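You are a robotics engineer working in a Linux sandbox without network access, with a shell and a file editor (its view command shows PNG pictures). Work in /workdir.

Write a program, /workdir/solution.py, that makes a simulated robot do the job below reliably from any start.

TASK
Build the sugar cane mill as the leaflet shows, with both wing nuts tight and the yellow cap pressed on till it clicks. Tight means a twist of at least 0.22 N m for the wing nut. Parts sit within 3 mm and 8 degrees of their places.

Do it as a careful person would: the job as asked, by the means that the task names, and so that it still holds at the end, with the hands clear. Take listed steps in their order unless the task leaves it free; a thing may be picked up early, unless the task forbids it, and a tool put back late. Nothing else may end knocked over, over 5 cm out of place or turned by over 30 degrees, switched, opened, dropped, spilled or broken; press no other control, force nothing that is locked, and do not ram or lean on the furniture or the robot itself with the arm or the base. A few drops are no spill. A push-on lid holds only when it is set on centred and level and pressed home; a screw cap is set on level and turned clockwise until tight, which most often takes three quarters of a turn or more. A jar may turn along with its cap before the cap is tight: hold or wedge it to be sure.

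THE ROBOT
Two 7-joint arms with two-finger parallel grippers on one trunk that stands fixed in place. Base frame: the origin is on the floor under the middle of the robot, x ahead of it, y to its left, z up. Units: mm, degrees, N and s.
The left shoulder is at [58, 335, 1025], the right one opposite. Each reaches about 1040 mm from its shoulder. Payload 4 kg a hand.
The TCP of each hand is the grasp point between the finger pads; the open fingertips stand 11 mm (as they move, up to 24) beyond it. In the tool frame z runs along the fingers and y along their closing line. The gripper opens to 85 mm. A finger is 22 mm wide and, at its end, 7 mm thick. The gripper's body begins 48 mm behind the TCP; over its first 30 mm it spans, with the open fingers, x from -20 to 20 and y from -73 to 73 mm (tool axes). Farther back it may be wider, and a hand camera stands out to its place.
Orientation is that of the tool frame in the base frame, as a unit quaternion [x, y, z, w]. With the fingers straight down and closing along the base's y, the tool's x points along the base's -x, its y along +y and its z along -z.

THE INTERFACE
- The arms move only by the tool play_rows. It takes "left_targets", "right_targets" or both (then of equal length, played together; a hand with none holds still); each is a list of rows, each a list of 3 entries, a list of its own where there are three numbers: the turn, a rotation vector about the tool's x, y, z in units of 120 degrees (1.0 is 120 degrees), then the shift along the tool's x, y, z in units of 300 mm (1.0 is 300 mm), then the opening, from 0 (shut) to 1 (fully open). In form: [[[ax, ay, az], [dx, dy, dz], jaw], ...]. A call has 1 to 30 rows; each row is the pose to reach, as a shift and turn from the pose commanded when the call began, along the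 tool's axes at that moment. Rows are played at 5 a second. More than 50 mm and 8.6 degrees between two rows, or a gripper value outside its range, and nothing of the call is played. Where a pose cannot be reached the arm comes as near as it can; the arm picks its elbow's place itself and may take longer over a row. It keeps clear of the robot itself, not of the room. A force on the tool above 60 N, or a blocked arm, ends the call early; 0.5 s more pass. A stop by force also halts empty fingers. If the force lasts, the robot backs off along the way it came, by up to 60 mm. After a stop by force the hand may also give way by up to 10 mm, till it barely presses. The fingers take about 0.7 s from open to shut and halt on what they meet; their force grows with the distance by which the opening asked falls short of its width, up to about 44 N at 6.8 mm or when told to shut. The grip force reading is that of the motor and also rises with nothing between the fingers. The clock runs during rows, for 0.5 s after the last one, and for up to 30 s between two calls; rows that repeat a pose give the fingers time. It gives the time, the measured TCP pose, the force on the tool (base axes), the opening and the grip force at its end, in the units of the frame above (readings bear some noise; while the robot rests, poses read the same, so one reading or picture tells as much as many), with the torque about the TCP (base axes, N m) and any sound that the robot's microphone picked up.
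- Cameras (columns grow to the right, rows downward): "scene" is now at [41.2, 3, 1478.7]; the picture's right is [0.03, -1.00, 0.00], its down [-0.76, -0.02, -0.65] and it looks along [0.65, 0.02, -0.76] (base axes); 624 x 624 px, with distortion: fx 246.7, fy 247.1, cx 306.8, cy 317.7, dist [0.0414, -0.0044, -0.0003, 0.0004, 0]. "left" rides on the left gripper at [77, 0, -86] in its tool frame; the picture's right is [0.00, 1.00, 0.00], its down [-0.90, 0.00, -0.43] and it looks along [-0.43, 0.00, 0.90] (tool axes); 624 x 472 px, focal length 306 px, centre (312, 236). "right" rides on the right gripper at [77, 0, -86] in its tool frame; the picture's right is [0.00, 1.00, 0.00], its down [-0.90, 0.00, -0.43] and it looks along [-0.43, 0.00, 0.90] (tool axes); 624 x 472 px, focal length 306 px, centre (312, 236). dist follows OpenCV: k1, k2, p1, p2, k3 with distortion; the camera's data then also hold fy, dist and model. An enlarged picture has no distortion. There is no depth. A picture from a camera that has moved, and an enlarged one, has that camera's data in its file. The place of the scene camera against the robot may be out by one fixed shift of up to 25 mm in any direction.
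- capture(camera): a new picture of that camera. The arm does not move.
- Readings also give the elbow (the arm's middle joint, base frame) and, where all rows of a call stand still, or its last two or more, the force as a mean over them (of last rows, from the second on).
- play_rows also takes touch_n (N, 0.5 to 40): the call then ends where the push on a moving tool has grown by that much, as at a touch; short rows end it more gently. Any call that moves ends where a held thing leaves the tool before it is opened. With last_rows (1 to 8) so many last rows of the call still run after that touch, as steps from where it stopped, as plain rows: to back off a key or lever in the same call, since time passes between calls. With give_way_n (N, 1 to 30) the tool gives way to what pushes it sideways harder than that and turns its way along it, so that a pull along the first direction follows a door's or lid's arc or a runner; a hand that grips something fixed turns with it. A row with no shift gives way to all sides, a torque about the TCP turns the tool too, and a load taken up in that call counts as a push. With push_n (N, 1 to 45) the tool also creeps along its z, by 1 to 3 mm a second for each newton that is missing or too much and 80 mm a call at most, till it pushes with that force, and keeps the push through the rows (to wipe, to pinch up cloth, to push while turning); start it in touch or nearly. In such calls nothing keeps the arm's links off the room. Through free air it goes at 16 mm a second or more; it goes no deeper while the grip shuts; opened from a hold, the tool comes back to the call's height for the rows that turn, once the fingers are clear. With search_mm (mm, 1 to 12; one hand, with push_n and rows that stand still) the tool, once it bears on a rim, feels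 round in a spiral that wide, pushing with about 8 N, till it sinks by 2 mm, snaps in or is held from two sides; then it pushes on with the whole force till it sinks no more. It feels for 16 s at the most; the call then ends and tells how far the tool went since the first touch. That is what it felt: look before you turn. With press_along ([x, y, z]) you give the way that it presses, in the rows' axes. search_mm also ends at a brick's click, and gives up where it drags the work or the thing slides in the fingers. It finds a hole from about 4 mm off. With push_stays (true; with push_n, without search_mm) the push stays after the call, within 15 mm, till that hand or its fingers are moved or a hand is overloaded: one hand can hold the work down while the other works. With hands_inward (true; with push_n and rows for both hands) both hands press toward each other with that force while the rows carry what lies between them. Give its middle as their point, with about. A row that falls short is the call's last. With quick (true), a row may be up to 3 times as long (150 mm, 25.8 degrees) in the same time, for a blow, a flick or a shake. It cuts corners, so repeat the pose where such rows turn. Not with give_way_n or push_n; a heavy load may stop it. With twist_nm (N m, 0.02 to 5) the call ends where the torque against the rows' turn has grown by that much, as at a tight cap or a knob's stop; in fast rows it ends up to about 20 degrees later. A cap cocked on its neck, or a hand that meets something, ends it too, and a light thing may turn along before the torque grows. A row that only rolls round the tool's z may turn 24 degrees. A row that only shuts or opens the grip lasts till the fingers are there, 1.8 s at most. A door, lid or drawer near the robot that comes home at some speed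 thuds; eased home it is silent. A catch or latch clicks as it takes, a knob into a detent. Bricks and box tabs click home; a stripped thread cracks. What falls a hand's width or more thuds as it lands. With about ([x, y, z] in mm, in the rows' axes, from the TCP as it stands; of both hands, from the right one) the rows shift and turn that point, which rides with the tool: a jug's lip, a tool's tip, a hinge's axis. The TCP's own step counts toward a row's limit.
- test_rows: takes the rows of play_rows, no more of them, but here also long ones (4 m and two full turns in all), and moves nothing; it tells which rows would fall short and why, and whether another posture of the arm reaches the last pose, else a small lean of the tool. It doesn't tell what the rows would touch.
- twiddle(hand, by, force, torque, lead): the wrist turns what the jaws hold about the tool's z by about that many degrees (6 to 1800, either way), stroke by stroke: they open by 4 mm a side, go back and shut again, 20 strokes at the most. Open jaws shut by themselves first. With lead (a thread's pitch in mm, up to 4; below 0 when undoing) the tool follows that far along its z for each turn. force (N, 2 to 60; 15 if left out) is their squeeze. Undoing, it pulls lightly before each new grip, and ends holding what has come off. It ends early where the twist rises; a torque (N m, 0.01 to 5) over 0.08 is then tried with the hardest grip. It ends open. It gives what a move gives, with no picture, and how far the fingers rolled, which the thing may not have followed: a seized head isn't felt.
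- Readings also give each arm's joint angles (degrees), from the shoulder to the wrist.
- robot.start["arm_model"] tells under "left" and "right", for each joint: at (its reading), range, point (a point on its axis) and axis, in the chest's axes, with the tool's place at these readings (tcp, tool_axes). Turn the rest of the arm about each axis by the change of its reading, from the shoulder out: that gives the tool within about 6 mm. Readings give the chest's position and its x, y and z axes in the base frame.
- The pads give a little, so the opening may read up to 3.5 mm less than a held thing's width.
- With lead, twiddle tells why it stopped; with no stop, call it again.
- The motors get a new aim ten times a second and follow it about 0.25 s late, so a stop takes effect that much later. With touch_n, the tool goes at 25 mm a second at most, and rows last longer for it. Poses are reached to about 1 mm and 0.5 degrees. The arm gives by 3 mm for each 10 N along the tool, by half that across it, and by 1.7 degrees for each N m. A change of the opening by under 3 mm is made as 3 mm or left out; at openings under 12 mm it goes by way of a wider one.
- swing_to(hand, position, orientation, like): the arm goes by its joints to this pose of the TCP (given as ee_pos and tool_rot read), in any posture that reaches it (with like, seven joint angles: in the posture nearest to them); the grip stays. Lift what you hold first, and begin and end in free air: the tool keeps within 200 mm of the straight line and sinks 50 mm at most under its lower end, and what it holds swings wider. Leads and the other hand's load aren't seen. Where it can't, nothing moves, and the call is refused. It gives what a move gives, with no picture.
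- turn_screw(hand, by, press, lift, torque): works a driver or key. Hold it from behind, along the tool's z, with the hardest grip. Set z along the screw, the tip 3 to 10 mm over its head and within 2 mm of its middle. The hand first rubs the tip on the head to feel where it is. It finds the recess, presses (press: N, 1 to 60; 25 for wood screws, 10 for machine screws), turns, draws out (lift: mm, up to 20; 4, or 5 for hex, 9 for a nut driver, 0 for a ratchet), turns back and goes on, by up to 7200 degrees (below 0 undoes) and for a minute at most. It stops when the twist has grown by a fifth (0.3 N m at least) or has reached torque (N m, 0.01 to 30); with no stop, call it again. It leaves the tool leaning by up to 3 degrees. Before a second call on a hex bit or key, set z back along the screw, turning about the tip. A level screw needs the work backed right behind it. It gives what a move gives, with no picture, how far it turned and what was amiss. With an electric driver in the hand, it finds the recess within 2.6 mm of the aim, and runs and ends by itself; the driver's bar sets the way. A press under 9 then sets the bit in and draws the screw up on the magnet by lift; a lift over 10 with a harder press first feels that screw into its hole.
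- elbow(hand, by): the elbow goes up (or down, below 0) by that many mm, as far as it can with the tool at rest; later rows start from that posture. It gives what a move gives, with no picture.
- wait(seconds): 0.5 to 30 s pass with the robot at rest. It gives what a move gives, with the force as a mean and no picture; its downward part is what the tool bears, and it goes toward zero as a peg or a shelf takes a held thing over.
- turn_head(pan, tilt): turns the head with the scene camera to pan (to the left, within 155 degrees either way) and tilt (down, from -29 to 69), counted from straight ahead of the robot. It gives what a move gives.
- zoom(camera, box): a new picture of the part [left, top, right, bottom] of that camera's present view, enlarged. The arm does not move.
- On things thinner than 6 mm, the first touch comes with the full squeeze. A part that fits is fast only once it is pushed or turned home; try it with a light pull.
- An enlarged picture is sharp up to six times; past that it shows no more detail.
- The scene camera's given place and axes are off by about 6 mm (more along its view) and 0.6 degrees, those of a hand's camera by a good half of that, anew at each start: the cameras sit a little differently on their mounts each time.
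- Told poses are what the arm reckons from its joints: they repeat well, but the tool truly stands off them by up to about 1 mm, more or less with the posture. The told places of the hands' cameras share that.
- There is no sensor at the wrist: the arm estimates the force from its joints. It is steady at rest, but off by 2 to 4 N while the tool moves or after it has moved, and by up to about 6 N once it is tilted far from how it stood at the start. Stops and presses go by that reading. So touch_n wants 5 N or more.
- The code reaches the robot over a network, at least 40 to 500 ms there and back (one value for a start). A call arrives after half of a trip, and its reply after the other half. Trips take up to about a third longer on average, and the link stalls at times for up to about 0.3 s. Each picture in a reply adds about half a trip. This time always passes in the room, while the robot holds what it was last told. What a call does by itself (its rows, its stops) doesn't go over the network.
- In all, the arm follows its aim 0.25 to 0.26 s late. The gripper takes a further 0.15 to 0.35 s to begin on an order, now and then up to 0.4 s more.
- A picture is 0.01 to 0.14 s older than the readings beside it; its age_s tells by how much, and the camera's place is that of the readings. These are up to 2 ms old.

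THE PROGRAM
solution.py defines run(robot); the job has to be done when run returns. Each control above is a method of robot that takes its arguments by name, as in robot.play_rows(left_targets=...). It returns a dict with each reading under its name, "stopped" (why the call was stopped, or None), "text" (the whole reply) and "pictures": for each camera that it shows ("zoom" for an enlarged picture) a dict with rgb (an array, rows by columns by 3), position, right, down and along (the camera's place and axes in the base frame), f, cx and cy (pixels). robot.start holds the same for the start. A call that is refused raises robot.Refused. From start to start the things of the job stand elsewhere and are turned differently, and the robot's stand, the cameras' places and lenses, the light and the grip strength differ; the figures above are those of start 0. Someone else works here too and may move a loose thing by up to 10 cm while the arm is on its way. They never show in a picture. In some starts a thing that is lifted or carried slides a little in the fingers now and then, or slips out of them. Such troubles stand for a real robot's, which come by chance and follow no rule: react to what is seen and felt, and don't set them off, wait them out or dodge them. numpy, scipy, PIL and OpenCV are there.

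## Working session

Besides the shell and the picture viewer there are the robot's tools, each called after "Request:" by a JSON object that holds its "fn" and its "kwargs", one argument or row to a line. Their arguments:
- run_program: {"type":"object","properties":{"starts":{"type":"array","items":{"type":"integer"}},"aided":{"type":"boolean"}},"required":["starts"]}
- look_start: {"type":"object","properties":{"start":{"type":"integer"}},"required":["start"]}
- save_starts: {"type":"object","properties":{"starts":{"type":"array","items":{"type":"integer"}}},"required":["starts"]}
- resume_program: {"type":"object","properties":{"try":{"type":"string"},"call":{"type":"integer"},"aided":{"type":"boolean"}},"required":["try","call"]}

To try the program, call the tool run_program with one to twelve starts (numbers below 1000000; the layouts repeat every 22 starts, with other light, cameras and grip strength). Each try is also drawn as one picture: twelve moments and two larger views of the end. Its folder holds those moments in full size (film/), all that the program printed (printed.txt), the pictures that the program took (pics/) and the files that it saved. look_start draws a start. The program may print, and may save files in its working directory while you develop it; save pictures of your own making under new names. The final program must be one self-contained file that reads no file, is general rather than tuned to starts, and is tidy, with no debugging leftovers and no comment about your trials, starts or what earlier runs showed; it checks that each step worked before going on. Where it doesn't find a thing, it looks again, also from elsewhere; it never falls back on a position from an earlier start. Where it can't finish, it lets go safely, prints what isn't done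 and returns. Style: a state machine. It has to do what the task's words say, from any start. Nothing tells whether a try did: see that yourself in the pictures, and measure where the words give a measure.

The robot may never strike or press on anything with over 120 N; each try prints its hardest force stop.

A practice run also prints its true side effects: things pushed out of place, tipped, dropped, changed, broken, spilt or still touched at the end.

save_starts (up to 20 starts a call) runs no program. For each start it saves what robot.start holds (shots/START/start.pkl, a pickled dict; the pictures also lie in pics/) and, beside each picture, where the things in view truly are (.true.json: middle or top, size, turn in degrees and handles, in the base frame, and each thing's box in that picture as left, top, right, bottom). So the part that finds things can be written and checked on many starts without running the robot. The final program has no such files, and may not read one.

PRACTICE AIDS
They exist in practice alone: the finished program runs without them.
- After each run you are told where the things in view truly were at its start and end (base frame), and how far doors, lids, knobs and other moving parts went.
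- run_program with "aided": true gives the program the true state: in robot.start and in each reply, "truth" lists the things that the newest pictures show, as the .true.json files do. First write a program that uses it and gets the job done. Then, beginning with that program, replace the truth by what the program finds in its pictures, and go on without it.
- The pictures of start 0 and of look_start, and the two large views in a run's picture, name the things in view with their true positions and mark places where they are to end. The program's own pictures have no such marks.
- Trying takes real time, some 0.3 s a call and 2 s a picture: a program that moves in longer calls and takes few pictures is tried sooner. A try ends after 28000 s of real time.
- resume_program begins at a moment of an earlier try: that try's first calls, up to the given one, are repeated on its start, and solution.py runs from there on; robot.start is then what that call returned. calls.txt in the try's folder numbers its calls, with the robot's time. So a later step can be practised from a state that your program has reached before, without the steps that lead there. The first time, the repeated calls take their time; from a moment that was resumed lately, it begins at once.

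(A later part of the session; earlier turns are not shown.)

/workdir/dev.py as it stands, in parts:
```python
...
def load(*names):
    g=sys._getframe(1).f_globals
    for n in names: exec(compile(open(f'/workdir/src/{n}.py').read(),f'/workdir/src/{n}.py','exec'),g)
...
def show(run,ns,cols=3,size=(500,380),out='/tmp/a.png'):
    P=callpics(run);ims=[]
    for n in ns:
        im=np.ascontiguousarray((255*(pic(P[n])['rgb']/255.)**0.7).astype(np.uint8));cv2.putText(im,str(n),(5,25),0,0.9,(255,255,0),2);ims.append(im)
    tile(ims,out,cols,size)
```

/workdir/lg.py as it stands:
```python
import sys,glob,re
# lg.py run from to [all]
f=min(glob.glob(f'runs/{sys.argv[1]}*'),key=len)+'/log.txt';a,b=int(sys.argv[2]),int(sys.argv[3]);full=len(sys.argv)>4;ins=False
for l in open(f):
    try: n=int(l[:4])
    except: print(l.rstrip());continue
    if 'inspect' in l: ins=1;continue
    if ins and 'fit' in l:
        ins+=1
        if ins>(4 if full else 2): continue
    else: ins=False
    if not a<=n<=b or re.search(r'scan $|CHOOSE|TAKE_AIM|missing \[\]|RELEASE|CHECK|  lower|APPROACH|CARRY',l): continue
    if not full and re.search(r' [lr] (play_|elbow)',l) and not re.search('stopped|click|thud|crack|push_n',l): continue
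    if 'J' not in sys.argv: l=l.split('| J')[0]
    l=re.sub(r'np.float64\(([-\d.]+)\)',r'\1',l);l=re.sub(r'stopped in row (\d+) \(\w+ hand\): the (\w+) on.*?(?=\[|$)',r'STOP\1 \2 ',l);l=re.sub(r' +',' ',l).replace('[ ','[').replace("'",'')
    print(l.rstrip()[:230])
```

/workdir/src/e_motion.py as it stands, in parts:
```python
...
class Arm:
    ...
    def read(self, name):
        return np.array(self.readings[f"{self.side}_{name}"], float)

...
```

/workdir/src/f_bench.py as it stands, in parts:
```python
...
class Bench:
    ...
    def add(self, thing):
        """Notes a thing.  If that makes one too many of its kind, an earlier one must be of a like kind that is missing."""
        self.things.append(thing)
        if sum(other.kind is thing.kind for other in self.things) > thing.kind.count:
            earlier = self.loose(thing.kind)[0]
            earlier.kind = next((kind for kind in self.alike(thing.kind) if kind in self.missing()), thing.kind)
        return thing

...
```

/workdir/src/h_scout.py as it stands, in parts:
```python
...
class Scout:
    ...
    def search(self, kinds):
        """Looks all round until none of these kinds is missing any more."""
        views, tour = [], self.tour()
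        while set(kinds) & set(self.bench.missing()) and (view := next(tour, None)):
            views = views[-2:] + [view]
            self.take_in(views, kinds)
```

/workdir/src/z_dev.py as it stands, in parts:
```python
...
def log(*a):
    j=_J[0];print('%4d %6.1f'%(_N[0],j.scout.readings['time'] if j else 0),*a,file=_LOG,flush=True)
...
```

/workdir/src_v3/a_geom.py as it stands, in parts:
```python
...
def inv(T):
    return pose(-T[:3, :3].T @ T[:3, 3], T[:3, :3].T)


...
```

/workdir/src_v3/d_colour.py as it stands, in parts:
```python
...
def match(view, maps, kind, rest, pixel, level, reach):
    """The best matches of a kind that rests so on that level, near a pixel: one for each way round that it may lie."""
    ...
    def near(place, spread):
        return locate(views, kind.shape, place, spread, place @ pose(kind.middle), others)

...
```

Request:
{"fn": "run_program", "kwargs": {
  "starts": [24,28,33,36,37,40]
}}

```text
start 24: the program ran to its end; ended at 545 s after 226 calls; force stops 0; side effects: none; picture: runs/029_start24/film.png
truly, at the start (base frame, mm): brass bush middle [767.0, 142.0, 729.0], turned -108.0 degrees; short roller middle [808.0, 470.0, 782.0], turned 122.0 degrees; red gear wheel middle [642.0, -229.0, 731.0], turned -31.0 degrees; brass bush middle [794.0, -325.0, 729.0], turned 52.0 degrees; long drive roller middle [462.0, 440.0, 745.0], turned 89.0 degrees; red gear wheel middle [784.0, -188.0, 731.0], turned -139.0 degrees; brass bush middle [468.0, -50.0, 729.0], turned -21.0 degrees; short roller middle [735.0, 41.0, 782.0], turned -112.0 degrees; red gear wheel middle [513.0, -418.0, 731.0], turned 64.0 degrees; cane guide middle [589.0, 302.0, 759.0], turned 0.0 degrees; top beam middle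 [534.0, 57.0, 728.0], turned 89.0 degrees; mill crank middle [635.0, -411.0, 755.0], turned 147.0 degrees; wing nut middle [764.0, 268.0, 730.0], turned -102.0 degrees; wing nut middle [471.0, 220.0, 730.0], turned 111.0 degrees; yellow shaft cap middle [596.0, -307.0, 728.0], turned 11.0 degrees
truly, at the end (base frame, mm): short roller middle [638.0, -13.0, 817.0], turned 105.0 degrees; red gear wheel middle [642.0, -229.0, 731.0], turned -31.0 degrees; long drive roller middle [638.0, 41.0, 829.0], turned -87.0 degrees; red gear wheel middle [784.0, -188.0, 731.0], turned -139.0 degrees; short roller middle [639.0, 94.0, 815.0], turned -75.0 degrees; red gear wheel middle [513.0, -418.0, 731.0], turned 64.0 degrees; cane guide middle [599.0, 68.0, 795.0], turned 90.0 degrees; top beam middle [637.0, 41.0, 862.0], turned 88.0 degrees; mill crank middle [635.0, -411.0, 755.0], turned 147.0 degrees; wing nut middle [764.0, 268.0, 730.0], turned -102.0 degrees; wing nut middle [471.0, 220.0, 730.0], turned 111.0 degrees; yellow shaft cap middle [596.0, -307.0, 728.0], turned 11.0 degrees; wooden roller holder middle [590.0, 413.0, 731.0], turned -90.0 degrees
setback 221 insert the right arm did not get there: stopped in row 6 (right hand): the arm was blocked; the commanded pose is now the measured one 
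setback 222 put_aside the right arm did not get there: None 
Not done: step 5, the top beam is not mounted.
Not done: step 6, the wing nut is not mounted.
Not done: step 6, the wing nut is not mounted.
Not done: step 7, the gear is not mounted.
Not done: step 7, the gear is not mounted.
Not done: step 7, the gear is not mounted.
Not done: step 8, the crank is not mounted.
Not done: step 9, the cap is not mounted.
Not done: the right arm did not get there: None.
end: calls 226 time 545.4 real 866 cpu 265

start 28: the program ran to its end; ended at 1440 s after 571 calls; force stops 0; side effects: none; picture: runs/029_start28/film.png
truly, at the start (base frame, mm): brass bush middle [713.0, 136.0, 729.0], turned 139.0 degrees; short roller middle [710.0, -75.0, 782.0], turned 10.0 degrees; red gear wheel middle [605.0, -628.0, 731.0], turned 160.0 degrees; brass bush middle [560.0, -209.0, 729.0], turned 110.0 degrees; long drive roller middle [482.0, 207.0, 796.0], turned -87.0 degrees; red gear wheel middle [732.0, -765.0, 731.0], turned 67.0 degrees; brass bush middle [578.0, -472.0, 729.0], turned 51.0 degrees; short roller middle [553.0, -64.0, 782.0], turned -4.0 degrees; red gear wheel middle [507.0, -558.0, 731.0], turned -111.0 degrees; cane guide middle [583.0, 7.0, 759.0], turned -10.0 degrees; top beam middle [478.0, -344.0, 728.0], turned -93.0 degrees; mill crank middle [719.0, -332.0, 755.0], turned -52.0 degrees; wing nut middle [779.0, -54.0, 730.0], turned 41.0 degrees; wing nut middle [741.0, -194.0, 730.0], turned -42.0 degrees; yellow shaft cap middle [868.0, -605.0, 728.0], turned 71.0 degrees; wooden roller holder middle [601.0, 116.0, 731.0], turned -100.0 degrees
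truly, at the end (base frame, mm): short roller middle [641.0, -314.0, 815.0], turned 15.0 degrees; red gear wheel middle [641.0, -205.0, 867.0], turned -165.0 degrees; brass bush middle [640.0, -260.0, 760.0], turned 110.0 degrees; long drive roller middle [641.0, -260.0, 829.0], turned -180.0 degrees; red gear wheel middle [641.0, -314.0, 867.0], turned 105.0 degrees; brass bush middle [640.0, -206.0, 759.0], turned 67.0 degrees; short roller middle [641.0, -206.0, 815.0], turned 15.0 degrees; red gear wheel middle [641.0, -260.0, 867.0], turned -90.0 degrees; cane guide middle [598.0, -233.0, 795.0], turned -90.0 degrees; top beam middle [641.0, -261.0, 848.0], turned -90.0 degrees; mill crank middle [686.0, -260.0, 911.0], turned 0.0 degrees; wing nut middle [640.0, -144.0, 866.0], turned -19.0 degrees; wing nut middle [640.0, -376.0, 866.0], turned -51.0 degrees; yellow shaft cap middle [642.0, -260.0, 904.0], turned 70.0 degrees; pan support middle [590.0, 620.0, 742.0], turned -94.0 degrees
setback 402 grasp the fingers did not get hold of the gear 
setback 431 carry stopped in row 5 (right hand): the held thing left the tool; the commanded pose is now the measured one 
setback 451 carry stopped in row 11 (right hand): the held thing left the tool; the commanded pose is now the measured one 
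end: calls 571 time 1439.8 real 1874 cpu 391

start 33: the program ran to its end; ended at 1628 s after 594 calls; force stops 0; side effects: none; picture: runs/029_start33/film.png
truly, at the start (base frame, mm): brass bush middle [574.0, 447.0, 729.0], turned -156.0 degrees; short roller middle [658.0, 125.0, 782.0], turned 148.0 degrees; red gear wheel middle [755.0, -246.0, 731.0], turned -158.0 degrees; brass bush middle [629.0, -280.0, 729.0], turned -4.0 degrees; long drive roller middle [713.0, 312.0, 796.0], turned -61.0 degrees; red gear wheel middle [707.0, -482.0, 731.0], turned 52.0 degrees; brass bush middle [669.0, -401.0, 729.0], turned -136.0 degrees; short roller middle [798.0, 187.0, 782.0], turned 144.0 degrees; red gear wheel middle [487.0, -447.0, 731.0], turned 116.0 degrees; cane guide middle [551.0, 144.0, 759.0], turned 2.0 degrees; top beam middle [517.0, -86.0, 728.0], turned -109.0 degrees; mill crank middle [517.0, -322.0, 755.0], turned 30.0 degrees; wing nut middle [456.0, 139.0, 730.0], turned -175.0 degrees; wing nut middle [814.0, 370.0, 730.0], turned -173.0 degrees; yellow shaft cap middle [573.0, -491.0, 728.0], turned -22.0 degrees; wooden roller holder middle [547.0, 254.0, 731.0], turned -88.0 degrees
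truly, at the end (base frame, mm): short roller middle [640.0, -5.0, 815.0], turned -163.0 degrees; red gear wheel middle [640.0, -4.0, 867.0], turned -163.0 degrees; long drive roller middle [640.0, -59.0, 829.0], turned -91.0 degrees; red gear wheel middle [640.0, -114.0, 867.0], turned 16.0 degrees; short roller middle [640.0, -114.0, 815.0], turned 105.0 degrees; red gear wheel middle [640.0, -59.0, 867.0], turned 87.0 degrees; cane guide middle [598.0, -33.0, 795.0], turned 90.0 degrees; top beam middle [640.0, -59.0, 848.0], turned -90.0 degrees; mill crank middle [684.0, -59.0, 911.0], turned 0.0 degrees; wing nut middle [640.0, 56.0, 866.0], turned 157.0 degrees; wing nut middle [640.0, -176.0, 866.0], turned 25.0 degrees; yellow shaft cap middle [641.0, -59.0, 904.0], turned -8.0 degrees; pan support middle [590.0, 820.0, 742.0], turned -94.0 degrees
setback 539 check the crank does not sit in its place 
end: calls 594 time 1627.9 real 2078 cpu 485

start 36: the program ran to its end; ended at 1421 s after 570 calls; force stops 0; side effects: none; picture: runs/029_start36/film.png
truly, at the start (base frame, mm): brass bush middle [751.0, 213.0, 729.0], turned 12.0 degrees; short roller middle [504.0, 95.0, 782.0], turned -18.0 degrees; red gear wheel middle [534.0, -301.0, 731.0], turned 137.0 degrees; brass bush middle [533.0, -105.0, 729.0], turned -35.0 degrees; long drive roller middle [844.0, 411.0, 796.0], turned 105.0 degrees; red gear wheel middle [851.0, -446.0, 731.0], turned -78.0 degrees; brass bush middle [671.0, -354.0, 729.0], turned -133.0 degrees; short roller middle [733.0, 485.0, 782.0], turned -79.0 degrees; red gear wheel middle [595.0, -488.0, 731.0], turned 113.0 degrees; cane guide middle [553.0, 232.0, 759.0], turned -3.0 degrees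; top beam middle [760.0, 24.0, 728.0], turned 99.0 degrees; mill crank middle [536.0, -210.0, 755.0], turned -2.0 degrees; wing nut middle [846.0, 273.0, 730.0], turned 125.0 degrees; wing nut middle [477.0, 325.0, 730.0], turned 93.0 degrees; yellow shaft cap middle [696.0, -450.0, 728.0], turned 128.0 degrees; wooden roller holder middle [559.0, 342.0, 731.0], turned -93.0 degrees
truly, at the end (base frame, mm): short roller middle [640.0, 45.0, 815.0], turned -75.0 degrees; red gear wheel middle [640.0, -63.0, 867.0], turned 105.0 degrees; long drive roller middle [640.0, -10.0, 829.0], turned 89.0 degrees; red gear wheel middle [640.0, 45.0, 867.0], turned -75.0 degrees; short roller middle [640.0, -63.0, 816.0], turned -75.0 degrees; red gear wheel middle [640.0, -9.0, 867.0], turned 89.0 degrees; cane guide middle [598.0, 17.0, 795.0], turned 90.0 degrees; top beam middle [640.0, -10.0, 848.0], turned 90.0 degrees; mill crank middle [684.0, -9.0, 911.0], turned 0.0 degrees; wing nut middle [640.0, -126.0, 866.0], turned 5.0 degrees; wing nut middle [640.0, 106.0, 866.0], turned 99.0 degrees; yellow shaft cap middle [641.0, -9.0, 904.0], turned 143.0 degrees; wooden roller holder middle [559.0, 342.0, 731.0], turned -93.0 degrees; pan support middle [590.0, 870.0, 742.0], turned -94.0 degrees
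setback 50 carry stopped in row 6 (right hand): the held thing left the tool; the commanded pose is now the measured one 
setback 97 set_down the right arm did not get there: stopped in row 23 (right hand): the arm was blocked (upper arm on something outside); the commanded pose is now the measured one 
setback 99 set_down the right arm did not get there: stopped in row 5 (right hand): the arm was blocked (upper arm on something outside); the commanded pose is now the measured one 
setback 350 set_down stopped in row 8 (left hand): the held thing left the tool; the commanded pose is now the measured one 
end: calls 570 time 1421.3 real 2247 cpu 735

start 37: the program ran to its end; ended at 1269 s after 508 calls; force stops 0; side effects: none; picture: runs/029_start37/film.png
truly, at the start (base frame, mm): brass bush middle [663.0, 180.0, 729.0], turned 126.0 degrees; short roller middle [470.0, 364.0, 782.0], turned -171.0 degrees; red gear wheel middle [495.0, -391.0, 731.0], turned 138.0 degrees; brass bush middle [721.0, -501.0, 729.0], turned -40.0 degrees; long drive roller middle [694.0, 436.0, 796.0], turned 157.0 degrees; red gear wheel middle [628.0, -359.0, 731.0], turned -175.0 degrees; brass bush middle [731.0, -428.0, 729.0], turned -175.0 degrees; short roller middle [740.0, 138.0, 782.0], turned -171.0 degrees; red gear wheel middle [565.0, -547.0, 731.0], turned -45.0 degrees; cane guide middle [558.0, 162.0, 759.0], turned 0.0 degrees; top beam middle [495.0, -91.0, 728.0], turned -93.0 degrees; mill crank middle [776.0, -312.0, 755.0], turned -104.0 degrees; wing nut middle [897.0, 154.0, 730.0], turned 100.0 degrees; wing nut middle [830.0, 257.0, 730.0], turned -162.0 degrees; yellow shaft cap middle [483.0, -472.0, 728.0], turned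 -99.0 degrees; wooden roller holder middle [558.0, 272.0, 731.0], turned -90.0 degrees
truly, at the end (base frame, mm): short roller middle [640.0, -114.0, 815.0], turned -166.0 degrees; red gear wheel middle [641.0, -115.0, 867.0], turned 104.0 degrees; long drive roller middle [641.0, -60.0, 829.0], turned -179.0 degrees; red gear wheel middle [641.0, -6.0, 867.0], turned -164.0 degrees; short roller middle [641.0, -6.0, 815.0], turned -164.0 degrees; red gear wheel middle [641.0, -61.0, 867.0], turned 0.0 degrees; cane guide middle [598.0, -33.0, 795.0], turned 90.0 degrees; top beam middle [640.0, -61.0, 848.0], turned -90.0 degrees; mill crank middle [685.0, -61.0, 911.0], turned 1.0 degrees; wing nut middle [640.0, 56.0, 866.0], turned 153.0 degrees; wing nut middle [640.0, -176.0, 866.0], turned 15.0 degrees; yellow shaft cap middle [641.0, -60.0, 905.0], turned -84.0 degrees; pan support middle [590.0, 820.0, 742.0], turned -94.0 degrees
end: calls 508 time 1269.1 real 1511 cpu 199

start 40: the program ran to its end; ended at 1066 s after 472 calls; force stops 0; side effects: none; picture: runs/029_start40/film.png
truly, at the start (base frame, mm): brass bush middle [726.0, 439.0, 729.0], turned -22.0 degrees; short roller middle [692.0, 578.0, 782.0], turned -121.0 degrees; red gear wheel middle [628.0, -151.0, 731.0], turned 16.0 degrees; brass bush middle [724.0, 81.0, 729.0], turned 172.0 degrees; long drive roller middle [762.0, 498.0, 796.0], turned -90.0 degrees; red gear wheel middle [677.0, -293.0, 731.0], turned 98.0 degrees; brass bush middle [782.0, 164.0, 729.0], turned -82.0 degrees; short roller middle [492.0, 579.0, 782.0], turned -40.0 degrees; red gear wheel middle [491.0, -263.0, 731.0], turned -73.0 degrees; cane guide middle [589.0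, 346.0, 759.0], turned -2.0 degrees; top beam middle [529.0, 106.0, 728.0], turned -93.0 degrees; mill crank middle [530.0, -152.0, 755.0], turned 53.0 degrees; wing nut middle [463.0, 214.0, 730.0], turned -127.0 degrees; wing nut middle [729.0, 170.0, 730.0], turned 126.0 degrees; yellow shaft cap middle [703.0, -108.0, 728.0], turned 37.0 degrees; wooden roller holder middle [593.0, 456.0, 731.0], turned -92.0 degrees
truly, at the end (base frame, mm): short roller middle [641.0, 35.0, 815.0], turned -166.0 degrees; red gear wheel middle [641.0, 143.0, 867.0], turned 14.0 degrees; long drive roller middle [641.0, 89.0, 829.0], turned -90.0 degrees; red gear wheel middle [641.0, 89.0, 867.0], turned 90.0 degrees; short roller middle [641.0, 143.0, 815.0], turned -75.0 degrees; red gear wheel middle [641.0, 34.0, 867.0], turned -76.0 degrees; cane guide middle [598.0, 116.0, 795.0], turned -90.0 degrees; top beam middle [640.0, 89.0, 848.0], turned -90.0 degrees; mill crank middle [685.0, 88.0, 911.0], turned 0.0 degrees; wing nut middle [640.0, 206.0, 866.0], turned 164.0 degrees; wing nut middle [640.0, -26.0, 866.0], turned 126.0 degrees; yellow shaft cap middle [641.0, 89.0, 904.0], turned 7.0 degrees; wooden roller holder middle [593.0, 456.0, 731.0], turned -92.0 degrees
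end: calls 472 time 1065.9 real 1354 cpu 191
```

```bash
cd /workdir; python lg.py 029_start24 205 226 all J | cut -c1-230; echo ....; python lg.py 029_start36 92 101 all J | cut -c1-250
```

```text
 205 497.8 r play_ 1 [458.6 -365.3 1007.2] w40.0 F [1. 1. 1.3] Tz-0.08 | J [-6 15 -1 96 0 69 -1] nom [-5 15 0 97 0 69 0] E [168 -347 1431]
 206 503.0 r play_ 22 [532.5 24.7 803. ] w82.4 F [0.9 -0.1 0.9] Tz0.08 | J [21 49 -23 86 20 39 39] nom [34 46 0 87 -8 37 61] E [355 -223 1305]
 207 503.0 fit top beam 0.84 480 [0. -0. -0. 0. -0. -0.]
 207 503.0 fit top beam 0.56 482 [0. -0.5 0. 0. -0. 0.1]
 207 503.0 fit top beam 0.56 487 [0. 3.9 0. -0. -0. 0.1]
 207 503.0 plan top beam [535.1 56.7 728. ] lean0 right w 42 tilt 10 roll -6 open 58 cost2.8 seat [0. 0. 80.] cpu0.2
 207 503.0 GRASP top beam
 208 508.2 r play_ 1 [533.5 24.9 804. ] w58.3 F [0.8 -0.4 1.2] Tz-0.04 | J [21 49 -23 86 20 39 39] nom [34 46 0 86 -8 37 60] E [355 -224 1305]
 209 511.4 r play_ 12 {touch_n: 8.0} [533.1 25. 748.9] w58.3 F [1.5 1.9 0. ] Tz-0.20 | J [22 54 -21 87 22 33 38] nom [34 51 0 88 -10 31 62] E [374 -208 1277]
 210 513.2 r play_ 1 [533.2 24.9 748.7] w42.4 F [2.2 0.9 -0.3] Tz-0.08 | J [22 54 -21 87 22 33 38] nom [34 51 0 88 -9 31 62] E [374 -208 1276]
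 211 513.2 fit top beam 0.72 336 [-0.4 0.4 0. -3.4 -2.7 1. ]
 212 515.1 r play_ 1 [527.8 24.7 748.6] w42.4 F [3.3 0.2 -2.2] Tz-0.12 | J [23 53 -20 88 22 32 37] nom [35 51 0 89 -9 30 62] E [371 -206 1279]
 213 519.3 r play_ 16 [688.3 7.7 949.7] w42.4 F [1.4 0.7 -3.8] Tz-0.19 | J [17 59 -28 33 15 81 58] nom [24 57 0 34 -10 81 66] E [405 -230 1244]
 214 519.3 fit top beam 0.82 347 [0. -0.4 -4. -2. 2.8 -0.3]
 215 519.3 fit site 0.73 900 [0.4 0.6 -0. 0. 0. 0.3]
 215 519.3 INSERT top beam
 216 523.3 r play_ 5 [640.7 7.8 944.2] w42.4 F [1.2 -0.7 -1.6] Tz-0.11 | J [17 50 -27 52 16 71 53] nom [27 48 0 53 -7 69 65] E [371 -243 1295]
 217 524.3 r play_ 1 [640.7 9. 943. ] w42.4 F [0.6 -1. -2.4] Tz-0.19 | J [17 51 -27 52 16 71 53] nom [27 48 0 53 -7 69 65] E [372 -242 1294]
 218 524.3 fit top beam 0.85 348 [0. -0. 0.1 -0.9 0.1 0. ]
 219 526.0 r play_ 1 [639.6 8.9 939.8] w42.4 F [-0.2 0. -2.6] Tz-0.14 | J [17 50 -27 54 17 68 52] nom [28 47 0 55 -6 67 64] E [368 -243 1298]
 220 530.3 r play_ 19 {touch_n: 9.0} [638.4 9.4 883.9] w42.4 F [-0.5 1. -1.5] Tz0.01 stopped in row 18 (right hand): TOUCH | J [16 53 -26 60 17 61 52] nom [27 50 0 61 -7 59 66] E [381 -242 1283]
 220 530.3 -> 14.1
 220 530.3 INSERT top beam
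 221 532.8 r play_ 6 [634.2 10.2 897. ] w42.1 F [1.5 2. -4.5] Tz0.02 stopped in row 6 (right hand): the arm was blocked | J [17 54 -26 54 15 68 52] nom [27 51 0 55 -8 67 64] E [385 -238 1276]
 221 532.8 setback the right arm did not get there: stopped in row 6 (right hand): the arm was blocked; the commanded pose is now the measured one
 221 532.8 PUT_ASIDE
 222 534.2 r play_ 3 [631.9 10.3 898.6] w42.1 F [8.6 7.1 -17.5] Tz-0.63 | J [17 54 -26 52 15 70 51] nom [27 52 0 53 -8 70 63] E [387 -235 1272]
 222 534.2 setback the right arm did not get there: None
 222 534.2 FINISH
 223 537.5 r play_ 30 {touch_n: 7.0} [634.9 9.1 887.3] w42.1 F [2.2 0.3 -1.8] Tz-0.14 stopped in row 13 (right hand): TOUCH | J [17 54 -26 56 15 66 52] nom [27 51 0 57 -8 65 65] E [386 -238 1275]
 224 538.8 r play_ 1 [634.1 10.2 887.5] w51.6 F [0.4 0.7 1.3] Tz-0.08 | J [17 54 -26 55 16 67 52] nom [27 52 0 56 -8 66 64] E [387 -235 1272]
 225 540.8 r play_ 6 [631.8 11.1 970.3] w51.6 F [0.4 0.2 -0.1] Tz-0.19 | J [18 51 -26 46 14 79 52] nom [28 49 0 47 -7 78 62] E [370 -233 1292]
 226 545.4 r play_ 19 [457.7 -366.8 1005.2] w51.6 F [0.9 0.9 1.5] Tz0.00 | J [-8 15 -4 97 1 68 0] nom [-6 15 0 97 0 67 1] E [164 -351 1432]
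....
 92 275.8 r play_ 5 [421. -39.3 874.7] w85.2 F [-0.7 0.6 1.3] Tz-0.06 | J [51 28 11 106 2 39 -44] nom [43 28 0 106 11 39 -51] E [188 -180 1396]
 93 281.1 r play_ 23 [479.4 -94. 806. ] w46.0 F [-0.3 -1.8 4.8] Tz0.06 | J [39 53 -7 78 28 73 31] nom [43 53 0 79 23 72 35] E [323 -121 1279]
 94 284.0 r play_ 11 {touch_n: 8.0} [479. -93.7 750.8] w46.0 F [-0.3 -0.8 4.2] Tz0.22 | J [40 58 -6 79 29 68 29] nom [43 58 0 79 24 66 32] E [338 -106 1247]
 95 285.3 r play_ 1 [478.9 -93.7 750.8] w30.0 F [-0.5 -1. 4.3] Tz0.23 | J [40 58 -6 79 29 68 29] nom [43 58 0 79 24 66 32] E [338 -106 1247]
 96 285.3 fit bush 0.92 467 [0.2 -0.4 -1.8 -0. 0. -0. ]
 96 285.3 SET_DOWN
 97 292.3 r play_ 23 [481. -67.7 788.1] w30.0 F [0.1 1.1 -1.1] Tz0.10 stopped in row 23 (right hand): the arm was blocked (upper arm on something outside) | J [-31 79 -60 95 6 40 101] nom [1 59 0 96 -63 66 154] E [408 -552 1109]
 97 292.3 setback the right arm did not get there: stopped in row 23 (right hand): the arm was blocked (upper arm on something outside); the commanded pose is now the measured one
 97 292.3 PUT_ASIDE
 98 293.6 r play_ 3 [480.4 -67.8 818.5] w30.0 F [0.2 2.7 -2. ] Tz0.19 | J [-32 76 -62 96 5 42 99] nom [1 55 0 97 -62 68 152] E [401 -553 1132]
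 98 293.6 SET_DOWN
 99 296.1 r play_ 14 [493.2 -69. 820.5] w30.0 F [0.8 1.2 -0.6] Tz0.29 stopped in row 5 (right hand): the arm was blocked (upper arm on something outside) | J [-32 74 -58 96 -2 39 103] nom [1 55 0 98 -65 66 151] E [398 -549 1148]
 99 296.1 setback the right arm did not get there: stopped in row 5 (right hand): the arm was blocked (upper arm on something outside); the commanded pose is now the measured one
 99 296.1 PUT_ASIDE
 100 297.4 r play_ 3 [493.6 -68.8 850.8] w30.0 F [1. 1.1 -2.9] Tz0.16 | J [-32 70 -60 97 -3 40 101] nom [1 51 0 98 -63 68 148] E [389 -548 1170]
 100 297.4 SET_DOWN
 101 304.5 r play_ 30 [312.1 -258.7 767.7] w30.0 F [0.4 -0.8 0.4] Tz0.16 | J [15 54 2 100 -3 71 -10] nom [14 54 0 100 -2 71 -11] E [393 -249 1270]
```

```bash
cd /workdir && cat > bs.py <<'E'
import glob,re,sys
for d in sorted(glob.glob('runs/02[4-9]*')+glob.glob('runs/0[3-9]*')):
    if len(sys.argv)>2 and d[5:8]<sys.argv[2]: continue
    try: L=open(d+'/log.txt').read().split('\n')
    except: continue
    out=None;last=''
    for l in L:
        if ' plan ' in l: last=re.sub(r'.*(left|right) (w \d+ tilt -?\d+ roll -?\d+).*(seat|STOP).*',r'\2 \3',l)
        if 'GRASP' in l:
            if out: print(out)
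            out=d[5:]+' '+l[:4]+' '+last+':' if sys.argv[1] in l else None
        elif out:
            m=re.search(r'fit %s ([\d.]+) \d+ \[(.*)\]'%sys.argv[1],l)
            if m: x=[float(v) for v in m.group(2).split()];out+=' (%.1f %.1f %.1f)'%tuple(x[2:5])
            if '->' in l: out+=' ->'+l.split('->')[1]
            if 'setback' in l: out+=' SETBACK'
            if 'CHOOSE' in l: print(out);out=None
    if out: print(out)
E
python bs.py 'top beam' | cut -c1-190; python -c "
from dev import *
show('029_start24',[211,214,218],3,(560,424))"
```

```text
025_start12  361 w 42 tilt 0 roll 0 seat: (0.0 0.1 0.2) SETBACK
025_start12  373 w 42 tilt 0 roll 0 seat: (0.0 0.3 0.7) (-0.8 0.2 0.9) (-0.8 0.2 0.9) (-0.6 -0.8 0.0) (0.1 0.4 0.1) -> -0.34 (-0.0 0.0 -0.0) (-0.4 0.1 -0.9)
025_start3  243 w 42 tilt 30 roll 0 seat: (0.0 -1.1 -0.6) (-1.3 1.8 0.8) (0.3 -0.7 -0.2) -> -0.65 (-0.0 -0.0 0.0) (1.0 -0.4 0.5)
026_start1  169 w 42 tilt 0 roll 0 seat: (0.0 -0.8 0.2) (0.1 0.1 -0.0) (0.1 0.4 0.2) -> 0.81 (-0.0 -0.0 -0.0) (-0.1 -0.5 -0.7)
026_start12  186 w 42 tilt 0 roll 0 seat: (0.0 0.2 0.1) SETBACK
026_start12  202 w 42 tilt 0 roll 0 seat: (0.0 -0.0 0.1) (0.0 -0.5 0.0) (0.1 -0.6 0.1) -> 0.34 (-0.0 -0.0 0.0) (-0.4 -0.2 0.6)
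026_start13  170 w 42 tilt 0 roll 0 seat: (0.0 0.0 0.2) (-0.1 -0.4 0.0) (0.0 0.2 -0.0) -> 0.01 (-0.0 -0.0 0.0) (-0.4 -0.1 0.0)
026_start15  162 w 42 tilt 0 roll 0 seat: (0.0 2.0 -1.3) (-1.9 -1.4 1.3) (-0.0 -0.5 0.1) -> -1.92 (-0.0 0.0 -0.0) (-0.4 0.1 -0.9)
026_start17  158 w 42 tilt 0 roll 6 seat: (0.0 4.0 1.4) (-2.6 5.1 0.2) (-0.3 -0.1 -0.2) (0.1 0.0 0.0) -> -0.18 (-0.0 -0.0 -0.0) (-1.0 -0.2 -0.5)
026_start19  234 w 42 tilt 10 roll 0 seat: (0.0 -0.3 0.4) (-0.3 0.3 0.1) (-0.1 0.5 0.0) (-0.2 0.4 0.0) (0.2 1.0 -0.0) -> 0.01 (-0.0 -0.0 -0.0) (-0.8 -0.2 -1.4)
026_start25  164 w 42 tilt 30 roll 0 seat: (0.0 -2.6 -1.2) (-1.6 3.3 1.0) (0.1 -0.3 -0.0) -> -1.38 (-0.0 -0.0 0.0) (-1.4 -0.2 0.2)
026_start9  196 w 42 tilt 10 roll 0 seat: (0.0 0.3 0.2) (0.2 0.5 0.2) (0.2 0.5 0.2) (-0.2 -2.1 0.3) (0.4 1.1 -0.1) -> 23.78 (-0.1 1.5 0.6) -> 0.46 (-0.0 -0.0 -0.0) (-0.6 -0.3 -0.7)
029_start24  207 w 42 tilt 10 roll -6 seat: (0.0 -3.4 -2.7) (-4.0 -2.0 2.8) (0.1 -0.9 0.1) -> 14.1 SETBACK SETBACK
029_start28  174 w 42 tilt 0 roll 0 seat: (0.0 -2.3 1.0) (-0.2 0.3 0.0) (0.1 -0.5 0.1) -> 12.18 (-0.7 2.3 -5.6) -> -0.97 (-0.0 0.0 0.0) (-0.9 0.2 0.2)
029_start33  186 w 42 tilt 0 roll -6 seat: (0.0 -0.8 2.4) (-4.0 -4.4 0.2) (-0.2 -0.2 -0.1) (0.1 -0.4 -0.0) -> -1.99 (-0.0 0.0 0.0) (-0.5 0.3 -0.1)
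029_start36  239 w 42 tilt 30 roll -6 seat: (0.0 -5.6 -1.8) (-2.5 -0.0 0.6) (-0.5 1.3 0.2) -> 10.65 (-0.1 3.7 3.7) -> 3.29 (-0.0 0.0 -0.0) (-0.8 -0.2 -0.6)
029_start37  179 w 42 tilt 0 roll 0 seat: (0.0 3.0 1.2) (-0.1 -0.8 -0.1) (0.2 -0.1 0.1) -> 2.26 (-0.0 0.0 -0.0) (-0.2 0.3 -0.3)
029_start40  166 w 42 tilt 0 roll 6 seat: (0.0 1.4 1.6) (-2.3 4.1 0.2) (-2.2 5.0 0.2) (-0.2 2.1 -0.0) (0.1 0.3 -0.1) -> 0.96 (-0.0 -0.0 -0.0) (0.0 -0.2 -0.1)
```

View /tmp/a.png

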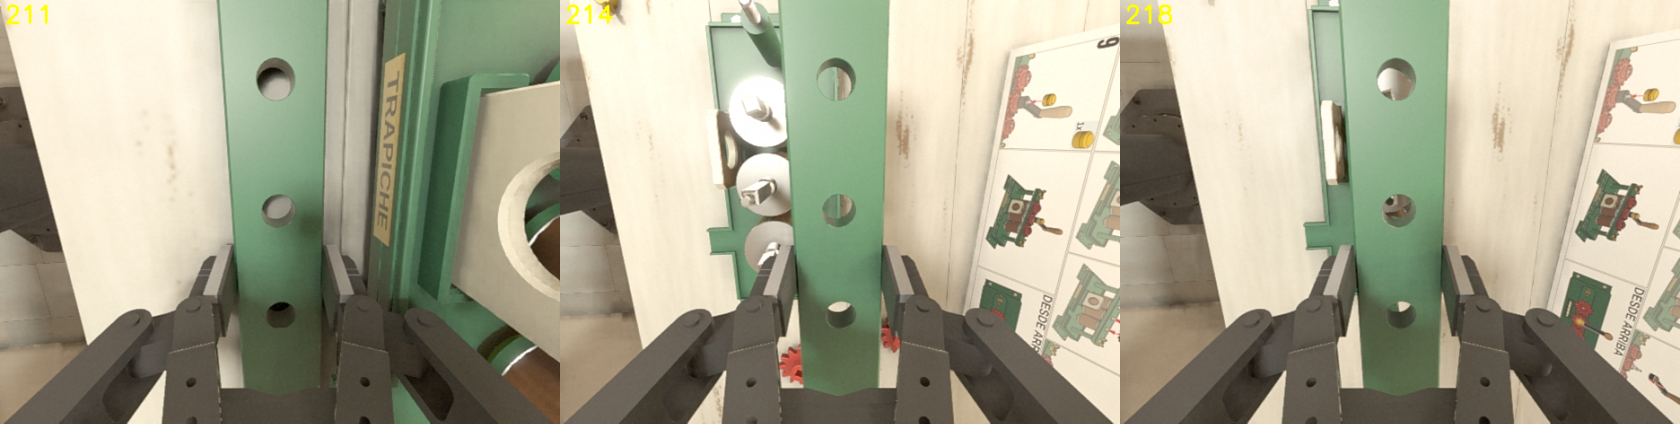

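```bash
cd /workdir && cat > el.py <<'E'
import glob,re,sys,pickle,numpy as np
X=[];Y=[];near=[]
for d in sorted(glob.glob('runs/0[2-9]*')):
    if d[5:8]<sys.argv[1]: continue
    try: L=open(d+'/log.txt').read().split('\n');mill=list(pickle.load(open(d+'/states.pkl','rb')).values())[0]['mill']
    except: continue
    prev={}
    for l in L:
        m=re.match(r' *(\d+) +[\d.]+ +([lr]) (\w+) (\d+).*?\[([-\d. ]+)\] w.*\| J \[([-\d ]+)\] nom \[([-\d ]+)\] E \[([-\d ]+)\]',l)
        if not m: continue
        J,N,E=(np.array(m.group(k).split(),int) for k in (6,7,8));s=m.group(2)
        if s in prev and m.group(3)=='play_' and int(m.group(4))>6 and J[5]>0:
            X.append(np.r_[N-prev[s][1],N[5]]);Y.append(J[2]-prev[s][0][2])
        gap=(np.linalg.inv(mill)@np.r_[E,1])[1]+592
        if s=='r' and gap<110 or 'outside' in l or 'blocked' in l: near.append((round(gap),d[5:],m.group(1),m.group(3),J.tolist(),N.tolist(),'BLOCK' if 'blocked' in l else ''))
        prev[s]=(J,N)
X=np.array(X);Y=np.array(Y);A=X[:,[0,1,3,4,5,6]]
c=np.linalg.lstsq(A,Y,rcond=None)[0];print(len(Y),c.round(2),np.std(Y),np.std(Y-A@c),np.percentile(np.abs(Y),[50,90,99]),np.percentile(np.abs(A@c),[50,90,99]))
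seen=set()
for n in sorted(near):
    if n[1] not in seen or n[-1]: print(*n);seen.add(n[1])
E
python el.py 024; python lg.py 029_start33 528 540 all | cut -c1-150; python bs.py crank | cut -c1-170
```

```text
2472 [-0.27 -0.12 -0.07  0.32 -0.01 -0.22] 24.002734190616305 3.6339412727291793 [10. 42. 50.] [10.26836249 40.13195572 46.13630958]
48 029_start36 98 play_ [-32, 76, -62, 96, 5, 42, 99] [1, 55, 0, 97, -62, 68, 152] 
49 029_start36 97 play_ [-31, 79, -60, 95, 6, 40, 101] [1, 59, 0, 96, -63, 66, 154] BLOCK
52 029_start36 99 play_ [-32, 74, -58, 96, -2, 39, 103] [1, 55, 0, 98, -65, 66, 151] BLOCK
53 025_start2 128 play_ [-52, 31, -71, 96, -150, -76, 150] [-6, 15, 0, 97, 0, 68, 0] 
314 029_start24 221 play_ [17, 54, -26, 54, 15, 68, 52] [27, 51, 0, 55, -8, 67, 64] BLOCK
 528 1478.0 r play_ 17 [639.5 -89.5 949.2] w26.1 F [-0.9 -0.3 -2.3] Tz0.18
 529 1478.0 fit crank 0.71 376 [0. -0.1 0.1 1.1 -0.4 -0.1]
 530 1478.0 fit site 0.74 519 [-0.6 0. -0. 0. 0. 0.4]
 530 1478.0 INSERT crank
 531 1482.1 r play_ 4 [638.7 -58.9 941. ] w26.1 F [0.4 -0.6 -2.9] Tz0.32
 532 1483.1 r play_ 1 [638.9 -59.3 940.9] w26.1 F [0.2 -0.6 -3. ] Tz0.32
 533 1483.1 fit crank 0.71 371 [0. -0.1 -0.2 -1.7 1.3 -0. ]
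 534 1485.6 r play_ 2 [639.4 -59.9 937.3] w26.1 F [-2.3 -0.5 -1.4] Tz0.29
 535 1487.9 r play_ 7 {touch_n: 9.0} [640.5 -59.5 910.6] w26.1 F [2.8 0.1 0.2] Tz0.33
 535 1487.9 -> 4.88
 536 1489.3 r play_ 3 {touch_n: 9.0} [640.9 -59.4 908.6] w26.1 F [3. -0.4 7.3] Tz0.37
 536 1489.3 -> 2.88
 537 1491.2 r play_ 1 [640.8 -59.4 908.5] w36.0 F [0.2 -0.7 -1.6] Tz0.39
 538 1493.1 r play_ 5 [639.2 -59.2 956.7] w36.0 F [-2.2 -0.1 -0.4] Tz0.17
 539 1493.1 fit crank 0.60 444 [-1.6 0.4 0. 0. 0. 0.2]
 539 1493.1 fit crank 0.67 451 [2. 0.3 5.3 -0.4 0.4 -0. ]
 539 1493.1 setback the crank does not sit in its place
 539 1493.1 EXAMINE
 540 1496.4 r play_ 3 [638.9 -59. 982.6] w36.0 F [0.3 -0.6 -2. ] Tz0.28
026_start1  436 w 26 tilt 10 roll 0 seat: (0.0 -2.2 1.6) (-0.1 -2.3 1.6) (-0.4 -2.0 1.7) (-0.2 0.1 0.7) (0.5 -0.9 1.1) (0.6 -1.0 1.1) (-0.1 0.5 0.4) (0.6 -0.7 0.5) (1.2 -
026_start12  506 w 26 tilt -10 roll 0 seat: (0.0 -0.9 0.5) (-1.5 0.1 0.2) (-1.5 0.1 0.2) (-0.0 0.2 0.1) (-1.5 0.9 -0.4) (-0.0 -0.1 0.0) -> 4.03 -> -1.37 (0.0 -0.0 -0.0) (
026_start13  447 w 26 tilt 20 roll 0 seat: (0.0 -1.5 -0.9) (-0.0 -1.4 -1.1) (3.2 4.4 1.1) (-0.0 -1.0 2.2) (0.1 -0.1 -0.1) -> 6.55 -> 3.87 (0.0 0.0 0.0) (-1.1 0.5 -0.8)
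026_start17  420 w 26 tilt 10 roll 0 seat: (0.0 1.8 2.0) (-0.1 -0.2 -0.5) (0.1 -0.3 -0.3) -> 13.97 (-0.1 0.0 -0.3) -> 13.79 (0.0 -0.1 -0.5) -> 14.36 (-0.0 -0.1 -3.4) -> 3
026_start19  502 w 26 tilt 10 roll 0 seat: (0.0 1.7 1.0) (-0.0 -0.0 0.0) (-0.0 0.1 -0.2) -> 4.89 -> 0.01 (-0.0 0.0 -0.0) (1.3 -0.4 -2.8)
026_start25  413 w 26 tilt 10 roll 0 seat: (0.0 -0.3 1.8) (-0.1 0.3 1.1) (-1.2 -0.5 -2.3) (-1.0 1.6 -1.3) (-0.1 -0.5 0.3) -> 5.32 -> 1.72 (0.0 -0.0 -0.0) (2.9 0.9 -2.6)
026_start9  469 w 26 tilt 20 roll 0 seat: (0.0 -3.3 3.2) (0.2 -0.2 0.7) (0.2 0.1 -0.1) -> 5.78 -> 4.32 (-0.0 -0.0 -0.0) (3.5 -0.7 -3.8) SETBACK
026_start9  496 w 26 tilt 10 roll 0 seat: (1.4 0.4 1.2) (-0.6 0.1 -0.0) (-0.1 -0.0 0.3) -> 3.93 -> 1.24 (-0.0 -0.0 -0.0) (0.7 0.5 -0.9)
028_start15  547 w 26 tilt 10 roll 0 seat: (0.0 0.4 0.3) (-1.7 0.3 0.2) (-1.7 0.3 0.2) (-0.4 0.8 0.7) (0.2 -1.2 -0.4) -> 12.83 (-0.1 -0.9 0.9) -> 14.18 (0.2 0.1 -0.2) -> 
029_start28  507 w 22 tilt 10 roll 0 STOP: (0.0 1.3 1.1) (6.1 0.4 -1.7) (6.5 0.5 -1.6) (-0.1 -0.0 -0.0) (4.5 -1.3 -1.8) (6.6 -1.0 -2.5) -> 4.57
029_start28  523 w 26 tilt 0 roll 0 seat: (0.0 0.9 1.7) (-0.7 0.6 1.2) (-1.0 -1.2 0.7) (0.1 -0.7 -0.4) (-0.1 0.4 0.3) -> 4.22 -> 0.12 (0.0 0.0 0.0) (3.0 1.6 -1.7)
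029_start33  523 w 26 tilt 0 roll 0 seat: (0.0 0.0 3.3) (0.1 1.1 -0.4) (-0.2 -1.7 1.3) -> 4.88 -> 2.88 (0.0 0.0 0.0) (5.3 -0.4 0.4) SETBACK
029_start33  549 w 26 tilt 10 roll 0 seat: (0.6 1.3 1.7) (-2.7 -0.4 5.9) (-3.7 -0.5 5.1) (-4.1 -0.1 4.7) (0.0 0.6 0.1) -> 3.07 -> -1.53 (0.0 -0.0 0.0) (0.9 -0.3 -0.8)
029_start36  527 w 26 tilt 0 roll 0 seat: (0.0 0.4 2.4) (-1.6 0.8 0.3) (-2.1 5.4 3.8) (0.2 0.9 -0.5) (-0.1 -0.6 0.7) -> 4.79 -> 0.7 (0.0 -0.0 0.0) (0.1 -0.8 1.9)
029_start37  465 w 26 tilt 10 roll 0 seat: (0.0 1.2 1.0) (-0.0 0.2 0.1) (0.1 -0.8 -0.0) -> 4.01 -> 2.41 (0.0 0.0 0.0) (1.9 1.2 4.1)
029_start40  426 w 26 tilt 10 roll 0 seat: (0.0 1.6 2.6) (0.1 1.6 2.6) (-1.6 1.7 0.9) (-0.1 0.3 0.1) (0.1 -0.2 -0.4) -> 4.38 -> 0.47 (0.0 0.0 0.0) (1.4 0.6 -0.3)
```

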